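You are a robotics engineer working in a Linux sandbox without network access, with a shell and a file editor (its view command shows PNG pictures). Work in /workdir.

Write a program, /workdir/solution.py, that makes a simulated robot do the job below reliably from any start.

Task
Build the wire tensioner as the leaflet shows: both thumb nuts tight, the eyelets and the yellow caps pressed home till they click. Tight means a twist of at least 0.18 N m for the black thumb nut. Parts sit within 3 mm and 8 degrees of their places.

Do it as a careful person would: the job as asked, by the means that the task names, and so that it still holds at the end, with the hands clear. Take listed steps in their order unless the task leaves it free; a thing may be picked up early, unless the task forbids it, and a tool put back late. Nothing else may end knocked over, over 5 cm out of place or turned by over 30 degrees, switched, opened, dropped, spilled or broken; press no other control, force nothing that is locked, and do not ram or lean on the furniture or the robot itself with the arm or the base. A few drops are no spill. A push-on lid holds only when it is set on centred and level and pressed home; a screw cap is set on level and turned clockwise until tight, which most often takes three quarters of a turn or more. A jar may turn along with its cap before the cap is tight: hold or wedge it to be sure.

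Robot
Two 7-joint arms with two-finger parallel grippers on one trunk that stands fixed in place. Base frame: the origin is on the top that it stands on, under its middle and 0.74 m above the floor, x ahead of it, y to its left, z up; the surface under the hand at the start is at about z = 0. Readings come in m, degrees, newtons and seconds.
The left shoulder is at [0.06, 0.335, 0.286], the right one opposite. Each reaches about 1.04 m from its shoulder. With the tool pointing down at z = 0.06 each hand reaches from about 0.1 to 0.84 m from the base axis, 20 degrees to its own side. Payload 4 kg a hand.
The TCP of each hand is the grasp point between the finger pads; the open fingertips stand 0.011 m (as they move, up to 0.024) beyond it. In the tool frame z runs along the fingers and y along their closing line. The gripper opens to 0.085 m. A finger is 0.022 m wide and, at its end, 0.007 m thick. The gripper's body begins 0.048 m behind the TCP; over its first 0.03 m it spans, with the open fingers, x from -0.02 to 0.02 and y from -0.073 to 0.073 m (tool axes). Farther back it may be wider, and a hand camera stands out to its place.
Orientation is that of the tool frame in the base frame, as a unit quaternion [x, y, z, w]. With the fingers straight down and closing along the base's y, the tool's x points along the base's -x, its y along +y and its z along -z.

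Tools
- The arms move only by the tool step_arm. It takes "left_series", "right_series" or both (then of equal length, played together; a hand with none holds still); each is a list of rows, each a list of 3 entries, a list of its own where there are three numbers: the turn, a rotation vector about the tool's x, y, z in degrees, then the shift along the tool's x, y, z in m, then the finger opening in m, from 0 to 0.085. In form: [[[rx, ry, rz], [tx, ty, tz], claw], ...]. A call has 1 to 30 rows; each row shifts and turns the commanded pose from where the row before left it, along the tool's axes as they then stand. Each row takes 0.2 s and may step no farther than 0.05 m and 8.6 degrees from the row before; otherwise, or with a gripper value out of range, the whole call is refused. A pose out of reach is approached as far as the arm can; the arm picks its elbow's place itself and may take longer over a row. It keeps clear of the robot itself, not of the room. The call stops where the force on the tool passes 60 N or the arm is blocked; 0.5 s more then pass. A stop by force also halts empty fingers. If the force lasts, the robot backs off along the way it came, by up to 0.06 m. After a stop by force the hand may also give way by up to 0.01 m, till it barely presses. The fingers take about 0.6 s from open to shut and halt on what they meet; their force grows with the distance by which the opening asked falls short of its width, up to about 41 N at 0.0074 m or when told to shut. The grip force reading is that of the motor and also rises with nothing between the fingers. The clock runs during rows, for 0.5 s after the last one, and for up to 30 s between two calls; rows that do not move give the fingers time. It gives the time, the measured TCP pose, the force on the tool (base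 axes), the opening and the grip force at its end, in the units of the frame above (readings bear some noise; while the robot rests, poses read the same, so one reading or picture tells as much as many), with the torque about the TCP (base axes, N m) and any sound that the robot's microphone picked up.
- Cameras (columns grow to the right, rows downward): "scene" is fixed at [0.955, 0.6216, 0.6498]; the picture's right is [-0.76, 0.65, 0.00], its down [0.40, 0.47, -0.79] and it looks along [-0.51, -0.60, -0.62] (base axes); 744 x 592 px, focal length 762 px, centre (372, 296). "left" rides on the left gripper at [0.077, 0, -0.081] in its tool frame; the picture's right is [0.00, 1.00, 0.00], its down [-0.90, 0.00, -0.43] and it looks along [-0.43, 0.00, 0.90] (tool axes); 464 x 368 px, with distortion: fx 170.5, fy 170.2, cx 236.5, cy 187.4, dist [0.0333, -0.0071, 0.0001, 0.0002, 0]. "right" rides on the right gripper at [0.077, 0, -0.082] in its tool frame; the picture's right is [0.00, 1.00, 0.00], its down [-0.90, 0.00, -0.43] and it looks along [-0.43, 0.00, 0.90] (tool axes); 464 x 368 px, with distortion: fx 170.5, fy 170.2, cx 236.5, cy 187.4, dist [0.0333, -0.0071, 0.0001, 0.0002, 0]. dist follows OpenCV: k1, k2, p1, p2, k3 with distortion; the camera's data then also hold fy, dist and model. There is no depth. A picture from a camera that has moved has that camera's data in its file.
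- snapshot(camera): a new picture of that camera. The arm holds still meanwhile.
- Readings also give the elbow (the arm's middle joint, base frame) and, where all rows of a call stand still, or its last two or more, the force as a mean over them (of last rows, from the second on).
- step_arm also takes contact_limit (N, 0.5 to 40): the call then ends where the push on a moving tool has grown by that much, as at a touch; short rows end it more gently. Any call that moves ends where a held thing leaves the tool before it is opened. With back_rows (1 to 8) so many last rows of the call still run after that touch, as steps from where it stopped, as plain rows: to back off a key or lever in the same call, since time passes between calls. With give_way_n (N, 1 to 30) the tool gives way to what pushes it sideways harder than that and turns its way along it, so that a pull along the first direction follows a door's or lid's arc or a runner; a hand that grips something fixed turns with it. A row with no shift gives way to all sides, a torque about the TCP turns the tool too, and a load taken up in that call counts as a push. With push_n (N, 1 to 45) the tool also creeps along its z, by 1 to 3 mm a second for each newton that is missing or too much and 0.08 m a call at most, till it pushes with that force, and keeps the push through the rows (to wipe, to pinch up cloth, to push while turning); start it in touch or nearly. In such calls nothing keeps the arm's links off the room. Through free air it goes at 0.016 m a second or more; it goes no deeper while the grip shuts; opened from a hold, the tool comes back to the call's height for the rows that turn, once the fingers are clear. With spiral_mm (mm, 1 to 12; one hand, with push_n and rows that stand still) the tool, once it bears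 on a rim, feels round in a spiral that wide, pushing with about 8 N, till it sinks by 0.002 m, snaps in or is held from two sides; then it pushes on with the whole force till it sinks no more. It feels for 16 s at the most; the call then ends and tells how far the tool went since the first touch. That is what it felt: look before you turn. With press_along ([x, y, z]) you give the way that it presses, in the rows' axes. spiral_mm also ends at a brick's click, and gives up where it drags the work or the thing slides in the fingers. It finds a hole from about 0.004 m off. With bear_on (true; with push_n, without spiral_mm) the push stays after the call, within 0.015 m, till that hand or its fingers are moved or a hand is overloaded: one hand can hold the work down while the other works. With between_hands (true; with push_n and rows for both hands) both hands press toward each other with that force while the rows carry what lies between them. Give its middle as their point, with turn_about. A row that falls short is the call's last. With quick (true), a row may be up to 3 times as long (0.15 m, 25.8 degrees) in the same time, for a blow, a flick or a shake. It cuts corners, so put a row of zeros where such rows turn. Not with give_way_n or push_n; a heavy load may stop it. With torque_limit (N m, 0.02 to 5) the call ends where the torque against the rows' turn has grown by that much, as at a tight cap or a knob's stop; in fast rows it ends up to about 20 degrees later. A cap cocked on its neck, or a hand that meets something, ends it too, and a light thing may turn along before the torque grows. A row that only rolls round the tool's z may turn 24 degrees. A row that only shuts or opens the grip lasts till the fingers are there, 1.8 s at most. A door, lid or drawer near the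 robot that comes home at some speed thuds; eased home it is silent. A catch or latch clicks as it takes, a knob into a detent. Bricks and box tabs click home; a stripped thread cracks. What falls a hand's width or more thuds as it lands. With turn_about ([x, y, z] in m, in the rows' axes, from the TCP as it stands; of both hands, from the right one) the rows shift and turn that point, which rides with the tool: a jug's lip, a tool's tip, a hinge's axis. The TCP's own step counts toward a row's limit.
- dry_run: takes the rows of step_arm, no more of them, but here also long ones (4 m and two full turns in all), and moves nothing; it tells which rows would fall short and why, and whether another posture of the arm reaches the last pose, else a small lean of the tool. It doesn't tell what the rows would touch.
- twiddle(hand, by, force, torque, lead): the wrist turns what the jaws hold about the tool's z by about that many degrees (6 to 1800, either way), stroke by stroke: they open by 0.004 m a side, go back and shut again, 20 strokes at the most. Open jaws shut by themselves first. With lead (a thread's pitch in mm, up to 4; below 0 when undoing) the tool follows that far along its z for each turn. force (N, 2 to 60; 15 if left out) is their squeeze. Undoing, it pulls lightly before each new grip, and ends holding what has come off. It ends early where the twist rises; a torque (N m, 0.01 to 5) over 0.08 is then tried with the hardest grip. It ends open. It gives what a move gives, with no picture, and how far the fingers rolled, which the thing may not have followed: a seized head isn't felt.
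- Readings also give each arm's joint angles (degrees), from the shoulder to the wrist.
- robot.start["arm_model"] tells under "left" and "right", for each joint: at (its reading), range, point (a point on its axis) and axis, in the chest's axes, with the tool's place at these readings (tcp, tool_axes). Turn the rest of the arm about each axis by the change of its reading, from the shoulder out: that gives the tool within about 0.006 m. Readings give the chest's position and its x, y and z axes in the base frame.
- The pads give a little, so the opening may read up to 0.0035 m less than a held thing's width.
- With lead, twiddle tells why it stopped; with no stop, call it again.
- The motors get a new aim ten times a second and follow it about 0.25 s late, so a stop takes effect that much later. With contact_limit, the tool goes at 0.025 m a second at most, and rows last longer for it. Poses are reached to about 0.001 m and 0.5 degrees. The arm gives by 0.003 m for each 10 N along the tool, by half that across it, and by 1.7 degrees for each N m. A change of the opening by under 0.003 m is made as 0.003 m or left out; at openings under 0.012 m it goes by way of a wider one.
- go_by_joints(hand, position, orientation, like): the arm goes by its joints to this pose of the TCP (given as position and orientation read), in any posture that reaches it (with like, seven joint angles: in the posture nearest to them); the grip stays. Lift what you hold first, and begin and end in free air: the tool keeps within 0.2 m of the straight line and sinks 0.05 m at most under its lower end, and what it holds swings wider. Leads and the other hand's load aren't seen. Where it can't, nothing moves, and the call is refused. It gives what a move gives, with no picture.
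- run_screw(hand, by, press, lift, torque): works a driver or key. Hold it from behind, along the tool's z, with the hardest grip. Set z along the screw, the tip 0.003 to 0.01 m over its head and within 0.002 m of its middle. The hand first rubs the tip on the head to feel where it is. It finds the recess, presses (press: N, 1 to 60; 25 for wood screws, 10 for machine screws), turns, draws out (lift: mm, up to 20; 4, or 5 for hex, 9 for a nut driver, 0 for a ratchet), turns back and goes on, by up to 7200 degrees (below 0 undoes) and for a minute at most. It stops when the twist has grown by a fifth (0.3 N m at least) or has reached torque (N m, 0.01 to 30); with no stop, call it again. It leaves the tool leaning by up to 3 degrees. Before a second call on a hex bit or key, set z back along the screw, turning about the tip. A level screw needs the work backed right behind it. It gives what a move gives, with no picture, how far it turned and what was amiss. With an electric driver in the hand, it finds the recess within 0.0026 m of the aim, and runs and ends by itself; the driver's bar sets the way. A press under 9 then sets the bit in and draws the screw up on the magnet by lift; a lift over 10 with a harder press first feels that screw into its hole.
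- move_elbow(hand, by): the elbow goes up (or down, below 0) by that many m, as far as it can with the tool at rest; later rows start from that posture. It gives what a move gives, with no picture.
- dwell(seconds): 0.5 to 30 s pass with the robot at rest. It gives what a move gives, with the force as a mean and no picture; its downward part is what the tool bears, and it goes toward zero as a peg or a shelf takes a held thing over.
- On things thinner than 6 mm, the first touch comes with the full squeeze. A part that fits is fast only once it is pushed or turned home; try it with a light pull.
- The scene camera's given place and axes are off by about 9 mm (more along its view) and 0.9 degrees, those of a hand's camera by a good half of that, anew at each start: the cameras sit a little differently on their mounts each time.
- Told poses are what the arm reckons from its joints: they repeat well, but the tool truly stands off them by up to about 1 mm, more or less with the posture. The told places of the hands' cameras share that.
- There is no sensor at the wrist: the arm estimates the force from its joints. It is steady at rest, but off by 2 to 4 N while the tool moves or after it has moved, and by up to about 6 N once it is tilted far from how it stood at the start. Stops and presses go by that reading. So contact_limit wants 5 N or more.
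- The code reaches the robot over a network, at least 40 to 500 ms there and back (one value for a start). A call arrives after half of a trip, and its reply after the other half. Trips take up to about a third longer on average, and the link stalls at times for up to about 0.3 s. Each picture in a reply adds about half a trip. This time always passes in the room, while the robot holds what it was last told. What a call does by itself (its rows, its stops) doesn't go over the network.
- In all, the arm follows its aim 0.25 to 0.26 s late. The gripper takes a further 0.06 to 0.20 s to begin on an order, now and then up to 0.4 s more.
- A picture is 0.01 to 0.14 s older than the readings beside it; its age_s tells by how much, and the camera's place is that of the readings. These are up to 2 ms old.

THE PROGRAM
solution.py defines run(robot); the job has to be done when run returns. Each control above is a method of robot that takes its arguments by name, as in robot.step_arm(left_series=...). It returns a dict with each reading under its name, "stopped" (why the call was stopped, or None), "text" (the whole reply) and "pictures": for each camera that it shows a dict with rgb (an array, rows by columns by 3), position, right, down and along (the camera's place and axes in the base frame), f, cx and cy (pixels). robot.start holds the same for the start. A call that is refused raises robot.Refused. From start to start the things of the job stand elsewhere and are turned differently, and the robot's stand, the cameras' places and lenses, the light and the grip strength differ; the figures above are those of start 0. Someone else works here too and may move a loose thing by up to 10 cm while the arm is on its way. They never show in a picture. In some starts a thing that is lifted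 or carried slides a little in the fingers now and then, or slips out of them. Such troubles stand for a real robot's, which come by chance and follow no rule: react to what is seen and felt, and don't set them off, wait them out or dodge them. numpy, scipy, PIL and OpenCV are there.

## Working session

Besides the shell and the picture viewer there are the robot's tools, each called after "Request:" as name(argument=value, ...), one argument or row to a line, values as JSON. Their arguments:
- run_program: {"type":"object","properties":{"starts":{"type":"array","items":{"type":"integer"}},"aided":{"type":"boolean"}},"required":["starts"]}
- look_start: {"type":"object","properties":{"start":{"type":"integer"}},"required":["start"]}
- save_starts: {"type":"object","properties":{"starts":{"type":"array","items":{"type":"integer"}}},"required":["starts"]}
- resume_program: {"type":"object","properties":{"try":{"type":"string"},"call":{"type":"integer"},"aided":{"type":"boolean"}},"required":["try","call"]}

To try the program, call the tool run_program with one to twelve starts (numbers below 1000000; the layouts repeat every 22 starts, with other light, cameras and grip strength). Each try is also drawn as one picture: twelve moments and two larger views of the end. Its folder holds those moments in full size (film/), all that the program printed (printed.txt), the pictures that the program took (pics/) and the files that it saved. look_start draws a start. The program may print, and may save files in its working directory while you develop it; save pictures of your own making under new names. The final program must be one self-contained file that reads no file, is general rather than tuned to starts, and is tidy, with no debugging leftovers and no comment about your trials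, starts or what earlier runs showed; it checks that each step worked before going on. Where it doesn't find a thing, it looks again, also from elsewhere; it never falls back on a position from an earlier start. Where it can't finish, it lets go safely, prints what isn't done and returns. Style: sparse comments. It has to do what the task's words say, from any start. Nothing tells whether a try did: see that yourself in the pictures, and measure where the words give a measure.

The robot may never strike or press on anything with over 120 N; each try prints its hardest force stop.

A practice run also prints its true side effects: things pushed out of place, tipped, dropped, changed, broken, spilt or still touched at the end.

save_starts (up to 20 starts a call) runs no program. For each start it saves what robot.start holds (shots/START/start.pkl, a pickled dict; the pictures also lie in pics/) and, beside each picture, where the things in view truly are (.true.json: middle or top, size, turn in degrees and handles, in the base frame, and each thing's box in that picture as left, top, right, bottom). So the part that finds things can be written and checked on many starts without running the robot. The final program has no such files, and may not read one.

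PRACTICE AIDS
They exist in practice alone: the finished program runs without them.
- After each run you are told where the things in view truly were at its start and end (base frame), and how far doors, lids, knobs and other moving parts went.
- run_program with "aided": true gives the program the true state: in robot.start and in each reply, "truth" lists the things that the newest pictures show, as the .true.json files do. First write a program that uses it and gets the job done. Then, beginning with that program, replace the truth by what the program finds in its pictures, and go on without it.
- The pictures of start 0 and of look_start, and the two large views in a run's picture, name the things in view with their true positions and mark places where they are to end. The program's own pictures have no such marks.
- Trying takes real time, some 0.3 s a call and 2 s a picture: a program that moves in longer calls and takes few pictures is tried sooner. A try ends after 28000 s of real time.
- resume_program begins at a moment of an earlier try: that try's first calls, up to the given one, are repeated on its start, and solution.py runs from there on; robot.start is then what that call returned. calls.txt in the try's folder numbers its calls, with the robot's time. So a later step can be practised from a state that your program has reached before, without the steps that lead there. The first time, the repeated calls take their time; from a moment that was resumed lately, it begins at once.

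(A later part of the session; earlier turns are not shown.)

```bash
cd /workdir; ls; wc -l src/*; cat build.sh; cat src/a_geometry.py
```

```text
am.py
ba.py
build.sh
cal11.pkl
cs.py
devlog.py
e1.py
e2.py
e3.py
e4.py
e4h.py
e5.py
e6.py
e7.py
e8.py
ed.py
exp1.py
exp2.py
exp3.py
eye.py
f0.txt
f1.txt
fake.py
fall.txt
fk.sh
l0.txt
l15.txt
l17.txt
l21.txt
l3.txt
ld.py
mont.py
ns.py
pics
put.py
rect.py
runs
shots
solution.py
src
src_old
start0
summ.py
t1.py
t2.py
t_feas.py
t_fix.py
t_l17.py
t_leaf.py
t_load.py
t_sight.py
t_slip.py
t_tone.py
t_why.py
tr.py
v
vis0.py
vt.py
vw.py
xl.py
  285 src/a_geometry.py
  282 src/b_vision.py
  275 src/c_arm.py
  112 src/d_bench.py
  577 src/e_job.py
 1531 total
#!/bin/sh
cd /workdir; cat src/a_geometry.py src/b_vision.py src/c_arm.py src/d_bench.py src/e_job.py > vt.py
if [ "$1" = dev ]; then cat vt.py devlog.py > solution.py; elif [ "$1" = clean ]; then cp vt.py solution.py; fi
"""Builds the wire tensioner: finds the plate and the parts with the cameras and fits them in the leaflet's order."""
from contextlib import suppress
from dataclasses import dataclass
from itertools import product

import cv2
import numpy as np
from numpy.linalg import inv, norm
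from scipy.spatial import Delaunay
from scipy.spatial.transform import Rotation

MM = 1e-3
cv2.setNumThreads(1)


class Retry(Exception):
    """An attempt went wrong in a way that a fresh one may mend."""


# ---------------------------------------------------------------- frames and solids

def frame(x=0., y=0., z=0., yaw=0., pitch=0., roll=0.):
    x, y, z, yaw, pitch, roll = np.broadcast_arrays(x, y, z, yaw, pitch, roll)
    angles = np.stack([yaw, pitch, roll], -1).reshape(-1, 3)
    T = np.tile(np.eye(4), x.shape + (1, 1))
    T[..., :3, :3] = Rotation.from_euler('ZYX', angles, degrees=True).as_matrix().reshape(x.shape + (3, 3))
    T[..., :3, 3] = np.stack([x, y, z], -1)
    return T


def frame_from(position, axes):
    T = frame(*position)
    T[:3, :3] = Rotation.from_matrix(np.transpose(axes)).as_matrix()
    return T


def tool_frame(x, y, z, heading, tilt):
    """Fingers down, camera toward `heading`; a positive `tilt` swings the fingers that way."""
    return frame(x, y, z, heading, -np.asarray(tilt), 180.)


def nudge(twist):
    T = np.eye(4)
    T[:3, :3], T[:3, 3] = cv2.Rodrigues(np.asarray(twist[3:], float))[0], twist[:3]
    return T


def raised(T, dz):
    T = T.copy()
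    T[..., 2, 3] += dz
    return T


def carry(T, points):
    return points @ np.swapaxes(T[..., :3, :3], -1, -2) + T[..., None, :3, 3]


def turn(A, B):
    """Rotation vector from A to B in A's axes, in degrees."""
    return Rotation.from_matrix(np.swapaxes(A[..., :3, :3], -1, -2) @ B[..., :3, :3]).as_rotvec(degrees=True)


def gap(A, B):
    return norm(A[..., :3, 3] - B[..., :3, 3], axis=-1)


def between(A, B, share):
    return A @ nudge(np.r_[(inv(A) @ B)[:3, 3], np.radians(turn(A, B))] * share)


def yaw_of(T):
    return np.degrees(np.arctan2(T[..., 1, 0], T[..., 0, 0]))


def grid(*axes):
    return [a.ravel() for a in np.meshgrid(*axes)]


def block(x, y, length, width, bottom, top):
    """Prisms are (x, y, half length, half width, corner radius, bottom, top); given in mm."""
    return np.array([x, y, length / 2, width / 2, 0, bottom, top]) * MM


def cylinder(x, y, radius, bottom, top):
    return np.array([x, y, 0, 0, radius, bottom, top]) * MM


def distance(prism, points):
    x, y, half_length, half_width, radius, bottom, top = prism.astype(points.dtype)
    a, b = abs(points[..., 0] - x) - half_length, abs(points[..., 1] - y) - half_width
    side = np.sqrt(np.maximum(a, 0) ** 2 + np.maximum(b, 0) ** 2) + np.minimum(np.maximum(a, b), 0) - radius
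    end = np.maximum(bottom - points[..., 2], points[..., 2] - top)
    return np.sqrt(np.maximum(side, 0) ** 2 + np.maximum(end, 0) ** 2) + np.minimum(np.maximum(side, end), 0)


def distance_to(solids, points):
    """Distance of each point from the nearest of the solids, each (pose, prisms, margin)."""
    flat = points.reshape(-1, 3).astype(np.float32)
    nearest = np.ones(len(flat), np.float32)
    for pose, prisms, margin in solids:
        local = np.asfortranarray(carry(inv(pose).astype(np.float32), flat))
        for prism in prisms:
            nearest = np.minimum(nearest, distance(prism, local) - np.float32(margin))
    return nearest.reshape(points.shape[:-1])


def rim(prism, tone, count=32):
    """Samples of a prism's top edge: point, outward normal, height of the side, colour step inward."""
    x, y, half_length, half_width, radius, bottom, top = prism
    if radius:
        angle = np.arange(count) * 2 * np.pi / count
        normals = np.c_[np.cos(angle), np.sin(angle)]
        points = radius * normals
    else:
        points, normals = [], []
        for normal in np.array([(1, 0), (0, 1), (-1, 0), (0, -1)]):
            half = np.array([half_length, half_width])
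            along = normal[::-1] * half
            n = max(2, round(count * norm(along) / half.sum() / 2))
            points += [normal * half + along * t for t in np.linspace(-1, 1, n + 2)[1:-1]]
            normals += [normal] * n
    ones = np.ones((len(points), 1))
    return np.c_[np.add(points, (x, y)), top * ones, normals, 0 * ones, (top - bottom) * ones, ones * tone]


def ring(x, y, radius, height, tone, count=32):
    return rim(cylinder(x, y, radius, height, height), tone, count)


def silhouette(prisms, tone, count=32):
    edges = []
    for prism in prisms:
        edge = rim(prism, tone, count)
        beside = edge[:, :3] + (edge[:, 3:6] - (0, 0, 1)) * .3 * MM
        edges.append(edge[np.all([distance(other, beside) > 0 for other in prisms], axis=0)])
    return np.vstack(edges)


# ---------------------------------------------------------------- grips

def tip_length(opening):
    """How far the fingertips stand beyond the TCP."""
    return np.sqrt(.057 ** 2 - (opening / 2 - .006) ** 2) - .033


@dataclass
class Grip:
    """The tool's pose in a part's frame, and the width between the fingers there."""
    pose: np.ndarray
    width: float
    penalty: float

    @property
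    def opening(self):
        return self.width + 13 * MM


def grips(width, tilts=(0,), headings=(0,), x=0., floor=1.7, penalty=0.):
    """Grips round the upright line through `x`, the pads' lowest corner at `floor`; given in mm."""
    found = []
    for heading, tilt in zip(*grid(headings, tilts)):
        sine, cosine = np.sin(np.radians(tilt)), np.cos(np.radians(tilt))
        tips = frame(x * MM, yaw=heading) @ tool_frame(13 * MM * sine * cosine, 0, (floor + 11 * abs(sine)) * MM, 0, tilt)
        found.append(Grip(tips @ frame(z=-tip_length(width * MM)), width * MM, penalty + (tilt / 50) ** 2))
    return found


# ---------------------------------------------------------------- the parts (mm), each lying on z = 0

ON_GROUND, LIGHT, STEEL, DARK = (1, -.7, -.3), (1, 0, 0), (1, -.4, -.2), (-.7, -.3, 0)
BLUE_ON_GREEN, WHITE_ON_BLUE, WHITE_ON_RED = (0, -1, 1), (.6, .4, 0), (0, .5, .5)
TILTS = (-30, -15, 0, 15, 25, 35, 45, 55)


@dataclass
class Kind:
    """`turns` leave the part looking the same; it is fitted in a `fitting` grip and may be moved in a `moving` one."""
    colour: str
    length: float
    width: float
    prisms: list
    outline: np.ndarray
    turns: np.ndarray
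    fitting: list
    moving: list

    @property
    def height(self):
        return self.prisms[0][6]

    @property
    def is_round(self):
        return self.length == self.width


def round_kind(colour, diameter, height, tone, floor=1.7):
    return Kind(colour, diameter, diameter, [cylinder(0, 0, diameter / 2, 0, height)],
                ring(0, 0, diameter / 2, height, tone), frame(yaw=np.arange(0, 360, 15)),
                grips(diameter, floor=floor), grips(diameter, TILTS, floor=floor))


def eyelet_kind():
    prisms = [block(-4, 0, 32, 22, .5, 12.5), block(16, 0, 8, 11, 4, 9)]
    outline = np.vstack([silhouette(prisms[:1], ON_GROUND), silhouette(prisms, ON_GROUND, 10)[-6:],
                         ring(-10, 0, 7, 13, WHITE_ON_RED, 16)])
    # The fingers point toward the tongue, so that a quarter turn brings it down with the hand still above the plate.
    fitting = (grips(22, (45, 50, 55, 58), x=-4, penalty=-1.) + grips(22, (-30, -35, -40), [180], x=-6))
    moving = (grips(22, TILTS, (0, 180), x=-4) + grips(40, TILTS, (90, 270), penalty=.5)
              + grips(22, (0, 15), (0, 180), x=-4, floor=9, penalty=2.5))
    return Kind('red', 32, 22, prisms, outline, frame(z=np.array([0, 13 * MM]), roll=[0, 180]), fitting, moving)


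def lever_kind():
    body = [block(1, 0, 85, 16, 0, 8), cylinder(-41.5, 0, 10, 0, 10), cylinder(LEVER_PIN, 0, 8, 0, 11)]
    outline = np.vstack([silhouette(body, ON_GROUND, 28), ring(-41.5, 0, 3.5, 10, DARK, 12),
                         ring(-11.5, 0, 3.2, 8, DARK, 12)])
    moving = [grip for x in (-17, 0, 20) for grip in grips(16, TILTS, (0, 180), x=x, penalty=abs(x) / 100)]
    moving += grips(6, TILTS, range(0, 360, 30), x=LEVER_PIN, floor=13.5, penalty=2.)
    return Kind('orange', 103, 16, body + [cylinder(LEVER_PIN, 0, 3, 0, 32)], outline, frame()[None],
                grips(16, headings=(0, 180), x=-18), moving)


LEVER_PIN = 43.5
KINDS = {
    'eyelet': eyelet_kind(),
    'disc': round_kind('plain', 36, 8, STEEL),
    'pad': round_kind('plain', 36, 10, LIGHT, floor=2.5),
    'wheel': round_kind('plain', 56, 16, LIGHT),
    'nut': round_kind('plain', 26, 16, ON_GROUND),
    'lever': lever_kind(),
    'pulley': round_kind('pink', 32, 12, LIGHT),
    'cap': round_kind('yellow', 16, 14, LIGHT),
}
LOOKALIKE, CLICKING = ('disc', 'pad'), ('eyelet', 'cap')

PLATE_TOP = 12 * MM
POST_A, POST_B, POST_C, PIVOT, STOP_PIN = (-75, -35), (-12, 30), (30, -42), (62, 45), (79.2, 20.4)
PLATE = [block(0, 0, 300, 150, 0, 12), cylinder(*POST_A, 3, 0, 58.5), cylinder(*POST_B, 5, 0, 38.5),
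         cylinder(*POST_C, 3, 0, 34), cylinder(*PIVOT, 3, 0, 30), cylinder(*STOP_PIN, 2.5, 0, 20)]
LABELS = [block(-95, 58, 85, 14.3, 12, 12), block(-132, -60, 16.3, 10.6, 12, 12), block(108, 66, 22.6, 10.6, 12, 12)]
PLATE_OUTLINE = np.vstack([rim(PLATE[0], BLUE_ON_GREEN, 120)]
                          + [rim(label, WHITE_ON_BLUE, n) for label, n in zip(LABELS, (36, 12, 12))])

LEAFLET_WIDTH, LEAFLET_DEPTH, LEAFLET_FACE, LEAFLET_SLOPE = 420, 193, 323, 55


@dataclass(eq=False)
class Step:
    """`seat` is the part's final pose on the plate or the lever; it meets its post `entry` above that
    and comes to rest `rest` above it, before it is pressed or screwed home."""
    name: str
    kind: str
    seat: np.ndarray
    entry: float
    rest: float = 0.
    on_lever: bool = False


def on_post(name, kind, post, bottom, tip, rest=0., on_lever=False):
    return Step(name, kind, frame(post[0] * MM, post[1] * MM, bottom * MM), (tip - bottom) * MM, rest * MM, on_lever)


def in_slot(name, x, y):
    return Step(name, 'eyelet', frame((x - 6.5) * MM, y * MM, 23 * MM, pitch=90), 9 * MM, 4 * MM)


LEVER_SEAT = frame(PIVOT[0] * MM, PIVOT[1] * MM, PLATE_TOP, -55) @ frame(41.5 * MM)
STEPS = [
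    in_slot('eyelet in the IN slot', -132, -35),
    in_slot('eyelet in the OUT slot', 132, 50),
    on_post('lower steel disc', 'disc', POST_A, 14, 58.5),
    on_post('lower pad', 'pad', POST_A, 22, 58.5),
    on_post('upper pad', 'pad', POST_A, 32, 58.5),
    on_post('upper steel disc', 'disc', POST_A, 42, 58.5),
    on_post('tension wheel', 'wheel', POST_B, 14, 38.5),
    on_post('thumb nut over the discs', 'nut', POST_A, 50, 58.5, 6),
    on_post('thumb nut over the wheel', 'nut', POST_B, 30, 38.5, 6),
    Step('dancer arm', 'lever', LEVER_SEAT, 18 * MM),
    on_post('pulley on the plate', 'pulley', POST_C, 14, 34),
    on_post('pulley on the dancer arm', 'pulley', (LEVER_PIN, 0), 11, 32, on_lever=True),
    on_post('cap over the plate pulley', 'cap', POST_C, 26, 34, 1.6),
    on_post('cap on the pivot', 'cap', PIVOT, 22, 30, 1.6),
    on_post('cap on the dancer arm', 'cap', (LEVER_PIN, 0), 23, 32, 1.6, on_lever=True),
]
```

```bash
cd /workdir; cat src/b_vision.py
```

```text
# ---------------------------------------------------------------- vision

def shrunk(mask, size):
    return cv2.erode(mask.astype(np.uint8), np.ones((size, size), np.uint8)) > 0


class View:
    """One picture with its camera, sorted into table, plate, coloured things and black, grey or white ones.
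    `mount` corrects the camera's told place."""

    def __init__(self, picture, mount=None):
        self.image = np.asarray(picture['rgb'], np.float32)
        self.told = frame_from(picture['position'], [picture['right'], picture['down'], picture['along']])
        self.focal = np.array([picture['f'], picture.get('fy', picture['f'])])
        self.centre = np.array([picture['cx'], picture['cy']])
        self.lens = np.array(picture.get('dist', np.zeros(5)), float)
        self.size = np.array(self.image.shape[1::-1])
        self.remount(np.zeros(6) if mount is None else mount)
        r, g, b = cv2.split(cv2.GaussianBlur(self.image, (0, 0), .6))
        tinted = (np.maximum(g, b) - r) / (np.maximum(g, b) + 10) > .2
        self.green, self.blue = tinted & (g > b), tinted & (b > 1.2 * g)
        self.ground = self.green | self.blue
        self.warm = ~tinted & ((r - g > .12 * r + 8) | (g - b > .35 * g + 15) | (r - g > 18) & (b > g + 4))
        self.plain = ~tinted & ~self.warm

    def remount(self, mount):
        self.pose = self.told @ nudge(mount)
        self.eye = self.pose[:3, 3]

    def project(self, points, pose=None):
        local = carry(inv(self.pose if pose is None else pose), points)
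        x, y = np.moveaxis(local[..., :2] / np.maximum(local[..., 2:], 1e-6), -1, 0)
        k1, k2, p1, p2 = self.lens[:4]
        r2 = x * x + y * y
        radial = 1 + k1 * r2 + k2 * r2 * r2
        bent = np.stack([x * radial + 2 * p1 * x * y + p2 * (r2 + 2 * x * x),
                         y * radial + p1 * (r2 + 2 * y * y) + 2 * p2 * x * y], -1)
        return np.where(r2[..., None] < 4.5, bent * self.focal + self.centre, -1e4)

    def shows(self, pixels, border=2):
        return ((pixels > border) & (pixels < self.size - 1 - border)).all(-1)

    def on_plane(self, pixels, z):
        matrix = np.array([[self.focal[0], 0, self.centre[0]], [0, self.focal[1], self.centre[1]], [0, 0, 1]])
        flat = cv2.undistortPoints(np.asarray(pixels, float).reshape(-1, 1, 2), matrix, self.lens)[:, 0]
        rays = np.c_[flat, np.ones(len(flat))] @ self.pose[:3, :3].T
        return self.eye + rays * (z - self.eye[2]) / np.minimum(rays[:, 2:], -1e-3)

    def read(self, image, points):
        """The image's values where the points appear, and whether they do."""
        pixels = self.project(points)
        column, row = np.clip(pixels.round().astype(int), 0, self.size - 1).T
        return image[row, column], self.shows(pixels)

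    def margin(self, kind, pose):
        """The pixels just inside the contour of a part."""
        shape = np.zeros(self.ground.shape, np.uint8)
        for prism in kind.prisms:
            top = rim(prism, LIGHT)[:, :3]
            pixels = self.project(carry(pose, np.vstack([top, top - (0, 0, prism[6] - prism[5])])))
            cv2.fillConvexPoly(shape, cv2.convexHull(pixels.round().astype(np.int32)), 1)
        return (shape > shrunk(shape, 17)) & shrunk(self.plain if kind.colour == 'plain' else self.warm, 5)

    def edges(self, outline, pose, reach, any_tone=False):
        """For each outline sample in view: its point, the edge found across it, the edge's normal, a weight."""
        normals = outline[:, 3:6] @ pose[:3, :3].T
        facing = ((self.eye - carry(pose, outline[:, :3])) * normals).sum(1) > 0
        local = outline[:, :3] - np.outer(facing * outline[:, 6], (0, 0, 1))
        points = carry(pose, local)
        pixels = self.project(points)
        along = self.project(points + 1e-4 * np.cross(pose[:3, 2], normals)) - pixels
        across = along[:, ::-1] * (1, -1) / (norm(along, axis=1, keepdims=True) + 1e-12)
        across *= np.sign(((self.project(points + 1e-4 * normals) - pixels) * across).sum(1, keepdims=True))
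        offsets = np.arange(-reach - 1.5, reach + 1.51, .25)
        lines = (pixels[:, None] + offsets[:, None] * across[:, None]).astype(np.float32)
        profile = cv2.remap(self.image, lines[..., 0], lines[..., 1], cv2.INTER_CUBIC)
        steps = profile[:, :-8] - profile[:, 8:]
        steps = norm(steps, axis=2) if any_tone else (steps * outline[:, None, 7:]).sum(2)
        peak = steps.argmax(1)
        inner = np.clip(peak, 2, steps.shape[1] - 3)
        before, at, after = (steps[np.arange(len(steps)), inner + k] for k in (-2, 0, 2))
        offset = offsets[4:-4][inner] + .25 * (before - after) / np.minimum(before - 2 * at + after, -1e-6)
        weight = (peak == inner) * (at > 14) * np.where(facing & (outline[:, 6] > 0), .5, 1.)
        seen = self.shows(pixels, reach + 2)
        return local[seen], (pixels + offset[:, None] * across)[seen], across[seen], weight[seen]


def fit(views, outline, pose, reaches, free=(0, 1, 5), calibrate=False, any_tone=False):
    """Slides and turns `pose` in its own plane till the outline lies on the pictures' edges.
    Returns the pose, the share of the outline that was found there and, if asked, the cameras' mount."""
    free = list(free) + (list(range(6, 12)) if calibrate else [])
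    state = np.zeros(12)
    stiffness = np.array([30, 30, 30, 3, 3, 3] * 2)[free]

    def misfit(values):
        placed = pose @ nudge(values[:6])
        if calibrate:
            for view in views:
                view.remount(values[6:])
        return np.concatenate([((view.project(carry(placed, points)) - found) * across).sum(1)
                               for view, (points, found, across, _) in zip(views, edges)])

    for reach in reaches:
        edges = [view.edges(outline, pose @ nudge(state[:6]), reach, any_tone) for view in views]
        weight = np.concatenate([edge[3] for edge in edges])
        errors = misfit(state)
        slopes = np.array([(misfit(state + 1e-5 * np.eye(12)[k]) - errors) / 1e-5 for k in free])
        change = np.zeros(len(free))
        for _ in range(6):
            pull = slopes * weight / (1 + ((errors + change @ slopes) / max(.3, reach / 3 - .3)) ** 2)
            change = -np.linalg.solve(pull @ slopes.T + np.diag(stiffness ** 2), pull @ errors)
        state[free] += change
        errors = misfit(state)
    support = ((weight > 0) & (abs(errors) < .7)).sum() / max(len(weight), len(outline) / 2)
    return (pose @ nudge(state[:6]), support) + ((state[6:],) if calibrate else ())


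def best_match(views, tests, layers, turns):
    """Tries a flat pose everywhere on the table. `tests` gives two masks of a view; a layer is (height, points,
    evidence), where `evidence` turns the numbers of views that pass each test at a place into a score."""
    cell, pad = 8 * MM, 48
    xs, ys = np.arange(-.4, 1.4, cell), np.arange(-.9, .9, cell)
    x, y = grid(xs, ys)
    counts = {height: np.zeros((2, len(x)), np.float32) for height, _, _ in layers}
    for view in views:
        masks = np.dstack(tests(view))
        for height in counts:
            values, seen = view.read(masks, np.c_[x, y, np.full(len(x), height)])
            counts[height] += values.T * seen
    maps = [np.pad(evidence(*counts[height]).astype(np.float32).reshape(len(ys), -1), pad)
            for height, _, evidence in layers]
    best_score, best_pose = -np.inf, None
    for yaw in turns:
        score = 0
        for layer, (_, points, _) in zip(maps, layers):
            for i, j in (points @ frame(yaw=yaw)[:2, :2].T / cell).round().astype(int) + pad:
                score = score + layer[j:j + len(ys), i:i + len(xs)]
        k = score.argmax()
        if score.flat[k] > best_score:
            best_score, best_pose = score.flat[k], frame(x[k], y[k], 0, yaw)
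    return best_pose, best_score / sum(len(points) for _, points, _ in layers)


def patch(xs, ys):
    return np.c_[tuple(grid(xs, ys))] * MM


ON_PLATE = patch(np.linspace(-138, 138, 10), np.linspace(-63, 63, 5))
OFF_PLATE = np.vstack([patch(np.linspace(-140, 140, 10), [-88, 88]), patch([-163, 163], np.linspace(-65, 65, 5))])


def find_plate(views):
    """The plate's rough pose, up to half a turn, or None."""
    layers = [(PLATE_TOP, ON_PLATE, lambda green, blue: np.sign(blue - green)),
              (PLATE_TOP, OFF_PLATE, lambda green, blue: np.sign(green - blue))]
    pose, score = best_match(views, lambda view: (view.green, view.blue), layers, np.arange(0, 180, 3))
    return pose if score > .25 else None


def plate_has_left(view, plate):
    def showing(mask, points, height=PLATE_TOP):
        points = carry(plate, np.c_[points, np.full(len(points), height)])
        values, seen = view.read(mask, points)
        return values & seen & (norm(points - view.eye, axis=1) < min(.45, 2.5 * view.eye[2]))

    right = showing(view.blue, ON_PLATE).sum() + showing(view.green, OFF_PLATE).sum()
    wrong = showing(view.green, ON_PLATE).sum() + (showing(view.blue, OFF_PLATE) & showing(view.blue, OFF_PLATE, 0)).sum()
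    return wrong > 3 + .06 * right


def find_leaflet(views):
    """The middle of the stand's front edge, x pointing to its back, or None. No ray through its face
    can have reached the table, and the table shows in front of it and on both sides."""
    def tests(view):
        blue = cv2.blur(view.blue.astype(np.float32), (25, 25))
        light = view.image[..., 2] > 90
        paper = cv2.blur((view.plain & light).astype(np.float32), (25, 25))
        return view.green | view.blue & (paper < .03), light & (paper > .1) & (blue > .02)

    half, slope = LEAFLET_WIDTH / 2, np.radians(LEAFLET_SLOPE)
    across = np.linspace(12 - half, half - 12, 12)
    layers = [(0., patch([-12, -30], across), lambda free, printed: np.sign(free) - .3)]
    for up in (12, 60, 140, 220):
        back, height = up * np.cos(slope), round(up * np.sin(slope)) * MM
        layers += [(height, patch([back], across), lambda free, printed: np.where(free, -2, np.sign(printed))),
                   (height, patch([back - 8, back + 8], [-half - 14, half + 14]), lambda free, printed: np.sign(free))]
    pose, score = best_match(views, tests, layers, np.arange(0, 360, 4))
    if score < .3:
        return None
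    foot = rim(block(20, 0, 40, LEAFLET_WIDTH, 0, 0), LIGHT, 120)
    foot[:, 2] = foot[:, 0] * np.tan(slope)
    near = [view for view in views if gap(view.pose, pose) < .7]
    return fit(near, foot[foot[:, 3] <= 0], pose, (10, 6, 3, 2))[0] if near else pose


@dataclass(eq=False)
class Thing:
    """A loose part, or with no kind anything else that lies on the table."""
    kind: str
    colour: str
    pose: np.ndarray
    prisms: list
    seen_from: float
    whiteness: float
    support: float = 0.
    felt: bool = False
    doubt: float = 0.

    def covers(self, other):
        inside = distance_to([(self.pose, self.prisms, 0)], raised(other.pose, 4 * MM)[:3, 3]) < 0
        alike = self.colour == other.colour
        reach = .75 * KINDS[other.kind].length if alike and other.kind and other.colour != 'plain' else 0
        return gap(self.pose, other.pose) < max(16, reach) * MM or inside and alike

    def merge(self, new):
        """Keeps the better of two sightings."""
        if self.kind and not new.kind:
            better = new.seen_from < min(.8 * self.seen_from, .25)
        else:
            better = new.seen_from < max(1.15 * self.seen_from, .3) or new.kind and not self.kind
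        if better:
            if not (self.felt and new.kind in LOOKALIKE):
                self.kind, self.prisms = new.kind, new.prisms
            self.colour, self.pose, self.seen_from, self.support = new.colour, new.pose, new.seen_from, new.support
        self.whiteness = min(self.whiteness, new.whiteness)
        return self


def colour_name(pixels):
    chroma = pixels[:, 0] - pixels[:, 1:].min(1)
    r, g, b = pixels[chroma >= np.median(chroma)].mean(0)
    hue = (g - b) / max(r - b, 1)
    return 'yellow' if hue > .62 else 'orange' if hue > .22 else 'red' if g < .55 * r else 'pink'


def identify(view, colour, whiteness, contour, ground):
    """The thing that a blob shows, by the outline that fits it best."""
    corners = view.on_plane(contour, ground + 6 * MM)[:, :2]
    (x, y), sides, angle = cv2.minAreaRect((corners / MM).astype(np.float32))
    pose = frame(x * MM, y * MM, ground, angle)
    away = gap(pose, view.pose)
    if away > .75 or view.eye[2] < .4 * away:
        return None
    blur = 3 * away / view.focal[0] / MM
    slant = norm(pose[:2, 3] - view.eye[:2]) / view.eye[2]
    best = Thing(None, colour, pose, [block(0, 0, *sides, 0, 22 if max(sides) > 70 else 14)], away, whiteness)
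    for name, kind in KINDS.items():
        spread = blur + slant * kind.height / MM
        if (kind.colour != colour or name == 'pad' or colour == 'plain' and (name == 'nut') != (whiteness < .38)
                or not .7 * kind.length - blur < max(sides) < 1.25 * kind.length + spread
                or not .7 * kind.width - blur < min(sides) < 1.3 * kind.width + spread):
            continue
        for yaw in [0] if kind.is_round else range(0, 360, 30 if name == 'eyelet' else 90):
            start = frame(*pose[:3, 3], yaw + angle * (not kind.is_round)) @ frame(4 * MM * (name == 'eyelet'))
            placed, support = fit([view], kind.outline, start, (4, 3, 2, 1.5), (0, 1) if kind.is_round else (0, 1, 5))
            if support > max(best.support, .5 if colour == 'plain' else .15) and gap(placed, start) < 12 * MM:
                best = Thing(name, colour, placed, kind.prisms, away, whiteness, support)
    if best.kind is None and not (min(sides) > 10 + blur and max(sides) < 190):
        return None
    return best


def sight(view, ground_at):
    """All things that stand out whole against the table or the plate."""
    table = np.median(view.image[view.green][:, 1]) if view.green.any() else 140.
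    things = []
    for family, mask in (('warm', view.warm), ('plain', view.plain & shrunk(~view.warm, 3))):
        contours, tree = cv2.findContours(mask.astype(np.uint8), cv2.RETR_CCOMP, cv2.CHAIN_APPROX_NONE)
        for contour, links in zip(contours, tree[0] if contours else ()):
            if links[3] >= 0 or not 8 <= len(contour) < 900 or not view.shows(contour).all():
                continue
            blob = cv2.drawContours(np.zeros(mask.shape, np.uint8), [contour], 0, 1, -1) > 0
            ground = ground_at(view.on_plane(contour.mean(0), PLATE_TOP)[0])
            if (view.ground if ground else view.green)[shrunk(~blob, 5) > shrunk(~blob, 11)].mean() < .4:
                continue
            pixels = view.image[blob & mask]
            whiteness = np.percentile(pixels[:, 0], 70) / min(255, 1.7 * table)
            colour = colour_name(pixels) if family == 'warm' else family
            things.append(identify(view, colour, whiteness, contour, ground))
    return [thing for thing in things if thing]
```

```bash
cd /workdir; cat src/c_arm.py
```

```text
# ---------------------------------------------------------------- the arms

class Chain:
    """An arm's joints (radians), from the robot's own description of them. Works on whole arrays of postures."""
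    MIDDLE = np.radians([0, 45, 0, 80, 0, 60, 0])
    LEEWAY = np.radians([150, 70, 90, 61, 140, 50, 156])

    def __init__(self, model, chest):
        self.zero = np.radians(model['at'])
        self.limits = np.radians(model['range']).T
        self.points = carry(chest, np.array(model['point']))
        self.axes = np.array(model['axis']) @ chest[:3, :3].T
        self.axes /= norm(self.axes, axis=1, keepdims=True)
        self.crosses = np.array([np.cross(np.eye(3), axis) for axis in self.axes])
        self.tool = chest @ frame_from(model['tcp'], model['tool_axes'])
        self.shoulder = self.points[1]
        limbs = np.diff([*self.points[1::2], self.tool[:3, 3]], axis=0)
        self.lengths = norm(limbs, axis=1)
        self.signs = np.ones(7)
        self.signs[::2] = np.sign((self.axes[::2] * np.vstack([(0, 0, 1), limbs])).sum(1))
        self.flange = self.tool[:3, :3]
        for axis, angle in zip('zyzyzyz', self.zero * self.signs):
            self.flange = Rotation.from_euler(axis, -angle).as_matrix() @ self.flange

    def forward(self, q):
        """The tool's pose, and each joint's point and axis."""
        T = np.tile(np.eye(4), (len(q), 1, 1))
        points, axes = np.empty((2, len(q), 7, 3))
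        for i, cross in enumerate(self.crosses):
            angle = (q[:, i] - self.zero[i])[:, None, None]
            points[:, i], axes[:, i] = T[:, :3, :3] @ self.points[i] + T[:, :3, 3], T[:, :3, :3] @ self.axes[i]
            T[:, :3, :3] = T[:, :3, :3] @ (np.eye(3) + np.sin(angle) * cross + (1 - np.cos(angle)) * cross @ cross)
            T[:, :3, 3] = points[:, i] - T[:, :3, :3] @ self.points[i]
        return T @ self.tool, points, axes

    def settle(self, q, goals, rounds=4):
        """The least change of the postures that reaches the poses; NaN where it doesn't."""
        for _ in range(rounds):
            T, points, axes = self.forward(q)
            rotation = Rotation.from_matrix(goals[..., :3, :3] @ T[:, :3, :3].transpose(0, 2, 1)).as_rotvec()
            error = np.c_[goals[..., :3, 3] - T[:, :3, 3], rotation]
            slopes = np.dstack([np.cross(axes, T[:, None, :3, 3] - points), axes])
            change = slopes @ np.linalg.solve(slopes.transpose(0, 2, 1) @ slopes + 1e-5 * np.eye(6), error[..., None])
            q = q + change[..., 0].clip(-.4, .4)
        return np.where(norm(error, axis=1, keepdims=True) < 3e-3, q, np.nan)

    def posture(self, goals):
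        """The postures with the elbow up."""
        upper, fore, hand = self.lengths
        x, y, z = (goals[:, :3, 3] - hand * goals[:, :3, 2] - self.shoulder).T
        bend = np.arccos(np.clip((x * x + y * y + z * z - upper ** 2 - fore ** 2) / (2 * upper * fore), -1, .99))
        lean = np.arctan2(np.hypot(x, y), z) - np.arctan2(fore * np.sin(bend), upper + fore * np.cos(bend))
        swing = np.arctan2(y, x)
        forearm = Rotation.from_euler('ZY', np.c_[swing, lean + bend]).as_matrix()
        W = forearm.transpose(0, 2, 1) @ goals[:, :3, :3] @ self.flange.T
        wrist = np.c_[np.arctan2(W[:, 1, 2], W[:, 0, 2]), np.arccos(W[:, 2, 2].clip(-1, 1)),
                      np.arctan2(W[:, 2, 1], -W[:, 2, 0])]
        return self.settle(np.c_[swing, lean, 0 * swing, bend, wrist] * self.signs, goals)

    def strain(self, q):
        """How awkward each posture is; infinite near a joint's end or with the wrist stretched out."""
        used = abs(q - self.MIDDLE) / self.LEEWAY
        strain = (used ** 4).sum(1) + .5 * used[:, 6] ** 2 + 4 * np.exp(-(q[:, 5] / .45) ** 2)
        return np.where((used < 1).all(1), strain, np.inf)

    def follow(self, q, poses):
        """The postures through which the robot takes the arm along the poses, or None where it can't."""
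        trail = [q]
        for pose in poses:
            q = self.settle(q[None], pose, 3)[0]
            within = (abs(q) < np.maximum(self.limits[1] - .06, abs(trail[-1]) + .002)).all()
            if not within or q[5] < min(.14, trail[0][5] - .05):
                return None
            trail.append(q)
        return np.array(trail[1:])

    def spheres(self, q, hand):
        """Centres and radii of spheres that cover the hand and the limbs."""
        T, points, _ = self.forward(q)
        shoulder, elbow, wrist = points[:, 1:2], points[:, 3:4], points[:, 5:6]
        upper, fore = np.linspace(.35, 1, 5)[:, None], np.linspace(.2, 1, 5)[:, None]
        centres = np.hstack([carry(T, hand[:, :3]), shoulder + upper * (elbow - shoulder), elbow + fore * (wrist - elbow)])
        return centres, np.r_[hand[:, 3], [.065] * 5, [.056] * 5]

    def solids(self, q):
        T, points, _ = self.forward(q[None])
        solids = [(T[0], [cylinder(0, 0, 48, -360, -130), block(24, 0, 160, 150, -190, 25)], 20 * MM)]
        for start, (x, y, z), length in zip(points[0, 1::2], np.diff(points[0, 1::2], axis=0), self.lengths):
            limb = frame(*start, *np.degrees([np.arctan2(y, x), np.arctan2(np.hypot(x, y), z)]))
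            solids.append((limb, [cylinder(0, 0, 55, -45, length / MM + 50)], 15 * MM))
        return solids


def hand_spheres(opening):
    """Rows of x, y, z and radius in the tool's frame."""
    half, tip = opening / 2 / MM, tip_length(opening) / MM
    side = ([(x, half + 3.5, tip - 3.5, 3.5) for x in (-8, 0, 8)]
            + [(x, half + 7, tip - z, 7) for x in (-5, 5) for z in (12, 22, 32)]
            + [(x, half + 15, tip - 46, 14) for x in (-7, 7)]
            + [(0, 32 + half / 2, -52, 22), (0, 50, -80, 25), (42, 20, -165, 38)])
    middle = [(0, 0, -68, 24), (-36, 0, -97, 27), (0, 0, -112, 44), (50, 0, -100, 24), (84, 0, -95, 28),
              (0, 0, -160, 51), (0, 0, -210, 51), (0, 0, -260, 51)]
    return np.vstack([side, np.multiply(side, (1, -1, 1, 1)), middle]) * MM


def line(start, goal, stride=40 * MM):
    count = int(np.ceil(max(gap(start, goal) / stride, norm(turn(start, goal)) / 7.5, 1)))
    return [between(start, goal, k / count) for k in range(1, count + 1)]


@dataclass
class Load:
    """A part in the hand: its pose in the tool's frame, and pixels that it covered when it was taken."""
    kind: str
    grip: Grip
    pose: np.ndarray
    opening: float
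    pixels: np.ndarray = None


class Arm:
    """`pose` is where the tool is measured to be, `aim` where the rows so far have sent it."""

    def __init__(self, robot, side):
        self.robot, self.side = robot, side
        start = robot.start
        self.chain = Chain(start['arm_model'][side], frame_from(start['chest position'], start['chest axes']))
        self.mount = np.zeros(6)
        self.load = self.parking = None
        self.clicked = False
        self.read(start)
        self.claw = min(self.opening, .085)
        self.first_view = View(start['pictures'][side])
        self.camera = inv(self.pose) @ self.first_view.told

    def read(self, reply):
        axes = Rotation.from_quat(reply[self.side + '_orientation']).as_matrix().T
        self.pose = self.aim = frame_from(reply[self.side + '_position'], axes)
        self.joints = np.radians(reply[self.side + '_joint angles'])
        self.push, self.opening = reply[self.side + '_ft_force'][2], reply[self.side + '_opening']
        self.stopped = reply.get('stopped')
        heard = ' '.join(text for text in reply.get('text', '').splitlines() if text.startswith('heard'))
        if 'snap' in heard or 'pop' in heard:
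            self.clicked = heard.rfind('snap') > heard.rfind('pop')

    def call(self, control, **arguments):
        try:
            reply = getattr(self.robot, control)(**arguments)
        except self.robot.Refused as refusal:
            raise Retry(f'{control} was refused: {refusal}') from None
        self.read(reply)
        return reply

    def view(self):
        return View(self.robot.snapshot(camera=self.side)['pictures'][self.side], self.mount)

    def held_in(self, view):
        """The kind of the held part and its pose when the picture was taken, in a list."""
        return [(self.load.kind, view.told @ inv(self.camera) @ self.load.pose)] if self.load else []

    def rows(self, poses):
        return [[turn(a, b).round(5).tolist(), (inv(a) @ b)[:3, 3].round(7).tolist(), self.claw]
                for a, b in zip([self.aim, *poses], poses)]

    def play(self, poses, **options):
        rows = self.rows(poses)
        for first in range(0, len(rows), 30):
            self.call('step_arm', **{self.side + '_series': rows[first:first + 30]}, **options)
            if self.stopped:
                break
        else:
            self.aim = poses[-1]
        if self.has_lost_load():
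            raise Retry(f'the {self.load.kind} slipped out of the fingers')

    def has_lost_load(self):
        return self.load and self.opening < .6 * self.load.opening

    def allows(self, poses):
        rows = self.rows(poses[::-(len(poses) // 31 + 1)][::-1])
        return 'short' not in self.robot.dry_run(**{self.side + '_series': rows})['text']

    def is_at(self, goal, within=2.5 * MM):
        return gap(self.pose, goal) < within and norm(turn(self.pose, goal)) < 1.5

    def move(self, goal, within=2.5 * MM):
        """Goes straight through free air, and mends what it misses."""
        for _ in range(3):
            self.play(line(self.aim, goal))
            self.aim = between(self.aim, self.pose, .6 if self.is_at(goal) else 1)
            if self.stopped or self.is_at(goal, within):
                break
        if self.stopped or not self.is_at(goal):
            raise Retry(f'the {self.side} hand did not get there: {self.stopped or "out of reach"}')

    def feel(self, goal):
        """Goes slowly toward the goal, as far as the first touch."""
        start = self.aim
        self.play(line(start, goal, 3 * MM), contact_limit=6)
        if self.stopped:
            way = goal[:3, 3] - start[:3, 3]
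            self.aim = between(start, goal, (self.pose - start)[:3, 3] @ way / (way @ way))

    def dab(self, place):
        """Hops to above the place and presses lightly on it; returns how far below it the tool got."""
        above = raised(place, 3 * MM)
        clear = raised(self.aim, above[2, 3] - self.aim[2, 3])
        self.play([clear, clear, above, above, raised(place, -4 * MM)])
        return place[2, 3] - self.pose[2, 3]

    def search(self, place, depth, dabs):
        """Dabs ever farther round the place till the held part sinks that deep, then lets the hole centre it."""
        for k in range(dabs):
            x, y = .8 * MM * np.sqrt(k) * np.array([np.cos(2.4 * k), np.sin(2.4 * k)])
            if self.dab(frame(x, y) @ place) > depth:
                self.play([frame(*(self.pose - self.aim)[:3, 3] - (0, 0, 3 * MM)) @ self.aim])
                return True
        return False

    def press(self, force, floor):
        """Pushes down till something clicks home, then eases off without pulling."""
        for _ in range(16):
            if self.clicked or self.push > force or self.pose[2, 3] < floor:
                break
            self.play([raised(self.aim, -2 * MM)])
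            if self.stopped:
                return
        self.play([raised(self.aim, max(self.pose[2, 3] - self.aim[2, 3] - MM, 0))])

    def set_claw(self, claw):
        self.claw = claw
        self.play([self.aim])

    def let_go(self):
        opening, self.load = self.load.grip.opening, None
        self.set_claw(opening)

    def hand(self):
        """Spheres round the hand and what it holds."""
        if not self.load:
            return hand_spheres(max(self.opening, self.claw))
        kind = KINDS[self.load.kind]
        points = kind.outline[::3, :3] * (1, 1, .5)
        radii = np.full(len(points), kind.height / 2 + 2 * MM)
        return np.vstack([hand_spheres(self.load.grip.width), np.c_[carry(self.load.pose, points), radii]])

    def lift_elbow(self):
        upright = self.chain.posture(self.pose[None])[0]
        elbows = self.chain.forward(np.array([self.joints, upright]))[1][:, 3]
        if norm(elbows[0] - elbows[1]) > .07:
            self.call('move_elbow', hand=self.side, by=.2)

    def unwind(self):
        """Takes the usual posture, well above the table, where the arm stands twisted."""
        high = raised(self.pose, max(.22 - self.pose[2, 3], 0))
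        upright = self.chain.posture(high[None])[0]
        upright[6] = np.clip(upright[6] + 2 * np.pi * np.round((self.joints[6] - upright[6]) / 2 / np.pi), -2.7, 2.7)
        if np.isfinite(upright).all() and abs(self.joints - upright)[:6].max() > np.radians(70):
            goal = self.chain.forward(upright[None])[0][0]
            self.move(high)
            self.call('go_by_joints', hand=self.side, position=goal[:3, 3].tolist(), like=np.degrees(upright).tolist(),
                      orientation=Rotation.from_matrix(goal[:3, :3]).as_quat().tolist())

    def path(self, postures):
        """Tool poses, a row apart, as the joints go straight from one posture to the next."""
        poses = []
        for a, b in zip(postures, postures[1:]):
            fine = self.chain.forward(np.linspace(a, b, 300))[0]
            fine[:, 2, 3] = np.maximum(fine[:, 2, 3], np.linspace(fine[0, 2, 3], fine[-1, 2, 3], 300))
            rows = np.cumsum(np.maximum(gap(fine[:-1], fine[1:]) / .04, norm(turn(fine[:-1], fine[1:]), axis=1) / 7))
            marks = np.linspace(0, rows[-1], int(rows[-1]) + 2)[1:]
            poses += poses[-1:] + list(fine[1:][np.searchsorted(rows, marks - 1e-9)])
        return poses
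```

```bash
cd /workdir; cat src/d_bench.py
```

```text
# ---------------------------------------------------------------- what is known of the table

ARM_BASES = np.array([(.06, .335), (.06, -.335)])
ROBOT = [(frame(), [cylinder(0, 0, 48, 0, 110), block(-22, 0, 176, 60, 82, 108)], 6 * MM),
         (frame(-.015, 0, .1, pitch=-15.7), [cylinder(0, 0, 26, 0, 650)], 15 * MM),
         (frame(), [cylinder(*base / MM, 47, 0, 300) for base in ARM_BASES], 12 * MM)]


class Bench:
    def __init__(self):
        self.plate = self.leaflet = None
        self.lever = LEVER_SEAT
        self.things, self.fitted = [], []
        x, y = grid(np.arange(-.2, 1.08, .025), np.arange(-.7, .71, .025))
        self.cells = np.c_[x, y, 0 * x]
        self.unseen = np.ones(len(x))
        self.bare = np.zeros(len(x), bool)
        self.footholds = list(ARM_BASES)

    def seat(self, step):
        base = self.plate @ self.lever if step.on_lever else self.plate
        return base @ (self.lever if step.kind == 'lever' else step.seat)

    def fixtures(self):
        """The robot's own body, the leaflet and the wall behind it."""
        if self.leaflet is None:
            return ROBOT
        face = self.leaflet @ frame(pitch=-LEAFLET_SLOPE)
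        wall = frame(yaw=90 * round(yaw_of(self.leaflet) / 90))
        wall = wall @ frame(max(self.leaflet[:2, 3] @ wall[:2, 0] + LEAFLET_DEPTH * MM, (ARM_BASES @ wall[:2, 0]).max() + .11))
        return ROBOT + [(face, [block(LEAFLET_FACE / 2, 0, LEAFLET_FACE, LEAFLET_WIDTH, -5, 0)], 12 * MM),
                        (self.leaflet, [block(LEAFLET_DEPTH / 2, 0, LEAFLET_DEPTH, LEAFLET_WIDTH, 0, 4)], 8 * MM),
                        (wall, [block(1000, 0, 2000, 6000, -100, 3000)], 10 * MM)]

    def solids(self, without=None):
        solids = [(thing.pose, thing.prisms, MM + .008 * thing.seen_from) for thing in self.things if thing is not without]
        if self.plate is not None:
            solids += [(frame(*self.plate[:2, 3], 0, yaw_of(self.plate)), PLATE, .5 * MM)]
            solids += [(self.seat(step), KINDS[step.kind].prisms, 0) for step in self.fitted]
        return solids + self.fixtures()

    def ground_at(self, point):
        on_plate = self.plate is not None and distance_to([(self.plate, PLATE[:1], 0)], point) < 3 * MM
        return PLATE_TOP if on_plate else 0.

    def is_loose(self, thing, view, held):
        """Whether a sighting is neither of the plate's own, nor of the robot's, nor of a held or fitted part."""
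        if distance_to(self.fixtures(), thing.pose[:3, 3]) < 0 or thing.pose[2, 3] > PLATE_TOP / 2 and not thing.kind:
            return False
        ray = np.linspace(raised(thing.pose, thing.prisms[0][6] / 2)[:3, 3], view.eye, 120)
        parts = held + [(step.kind, self.seat(step)) for step in self.fitted]
        return distance_to([(pose, KINDS[kind].prisms, 0) for kind, pose in parts if KINDS[kind].colour == thing.colour],
                           ray).min() > 2 * MM

    def note(self, view, held):
        """Brings the list of things up to date; returns those that the picture shows."""
        shown = []
        for new in sight(view, self.ground_at):
            if not self.is_loose(new, view, held):
                continue
            same = [old for old in self.things if old not in shown and old.covers(new)]
            if same:
                new = min(same, key=lambda old: gap(old.pose, new.pose)).merge(new)
            else:
                self.things.append(new)
            shown.append(new)

        def bare(points, size):
            values, seen = view.read(shrunk(view.ground, size), points)
            seen &= norm(points - view.eye, axis=-1) < min(.55, 1.9 * view.eye[2])
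            return values & seen, seen

        def is_stale(old):
            return (bare(raised(old.pose, 5 * MM)[None, :3, 3], 7)[0][0]
                    or any(new.kind and new.seen_from < .3 and old.covers(new) for new in shown))

        empty, seen = bare(self.cells, 11)
        self.unseen *= np.where(empty, 0, np.where(seen, .6, 1))
        self.bare |= empty
        self.things = [thing for thing in self.things if thing in shown or not is_stale(thing)]
        self.sort_lookalikes()
        return shown

    def wanted(self, kind):
        return sum(step.kind == kind and step not in self.fitted for step in STEPS)

    def of_kind(self, kind):
        return [thing for thing in self.things if thing.kind == kind]

    def sort_lookalikes(self):
        """Steel looks darker than a pad from some side or other; the grip tells for sure."""
        unsure = sorted((thing for thing in self.things if thing.kind in LOOKALIKE and not thing.felt),
                        key=lambda thing: thing.whiteness)
        discs = self.wanted('disc') - sum(thing.felt for thing in self.of_kind('disc'))
        pads = self.wanted('pad') - sum(thing.felt for thing in self.of_kind('pad'))
        for i, thing in enumerate(unsure):
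            whole = len(unsure) >= discs + pads or min(discs, pads) <= 0
            thing.kind = 'disc' if (i < discs if whole else thing.whiteness < .9) else 'pad'
            thing.prisms = KINDS[thing.kind].prisms

    def lies_free(self, thing):
        feet = carry(thing.pose, KINDS[thing.kind].outline[:, :3] * (1, 1, 0))
        return thing.support > .55 and distance_to(self.solids(thing)[:-len(self.fixtures())], feet).min() > 0

    def free_spots(self, radius):
        """Places seen bare, with that much room, between things that are known to stand on the table."""
        cells = self.cells[self.bare]
        cells = cells[Delaunay(self.footholds).find_simplex(cells[:, :2]) >= 0]
        room = distance_to(self.solids(), cells + (0, 0, 5 * MM))
        return cells[room > min(radius, room.max() - 10 * MM)]
```

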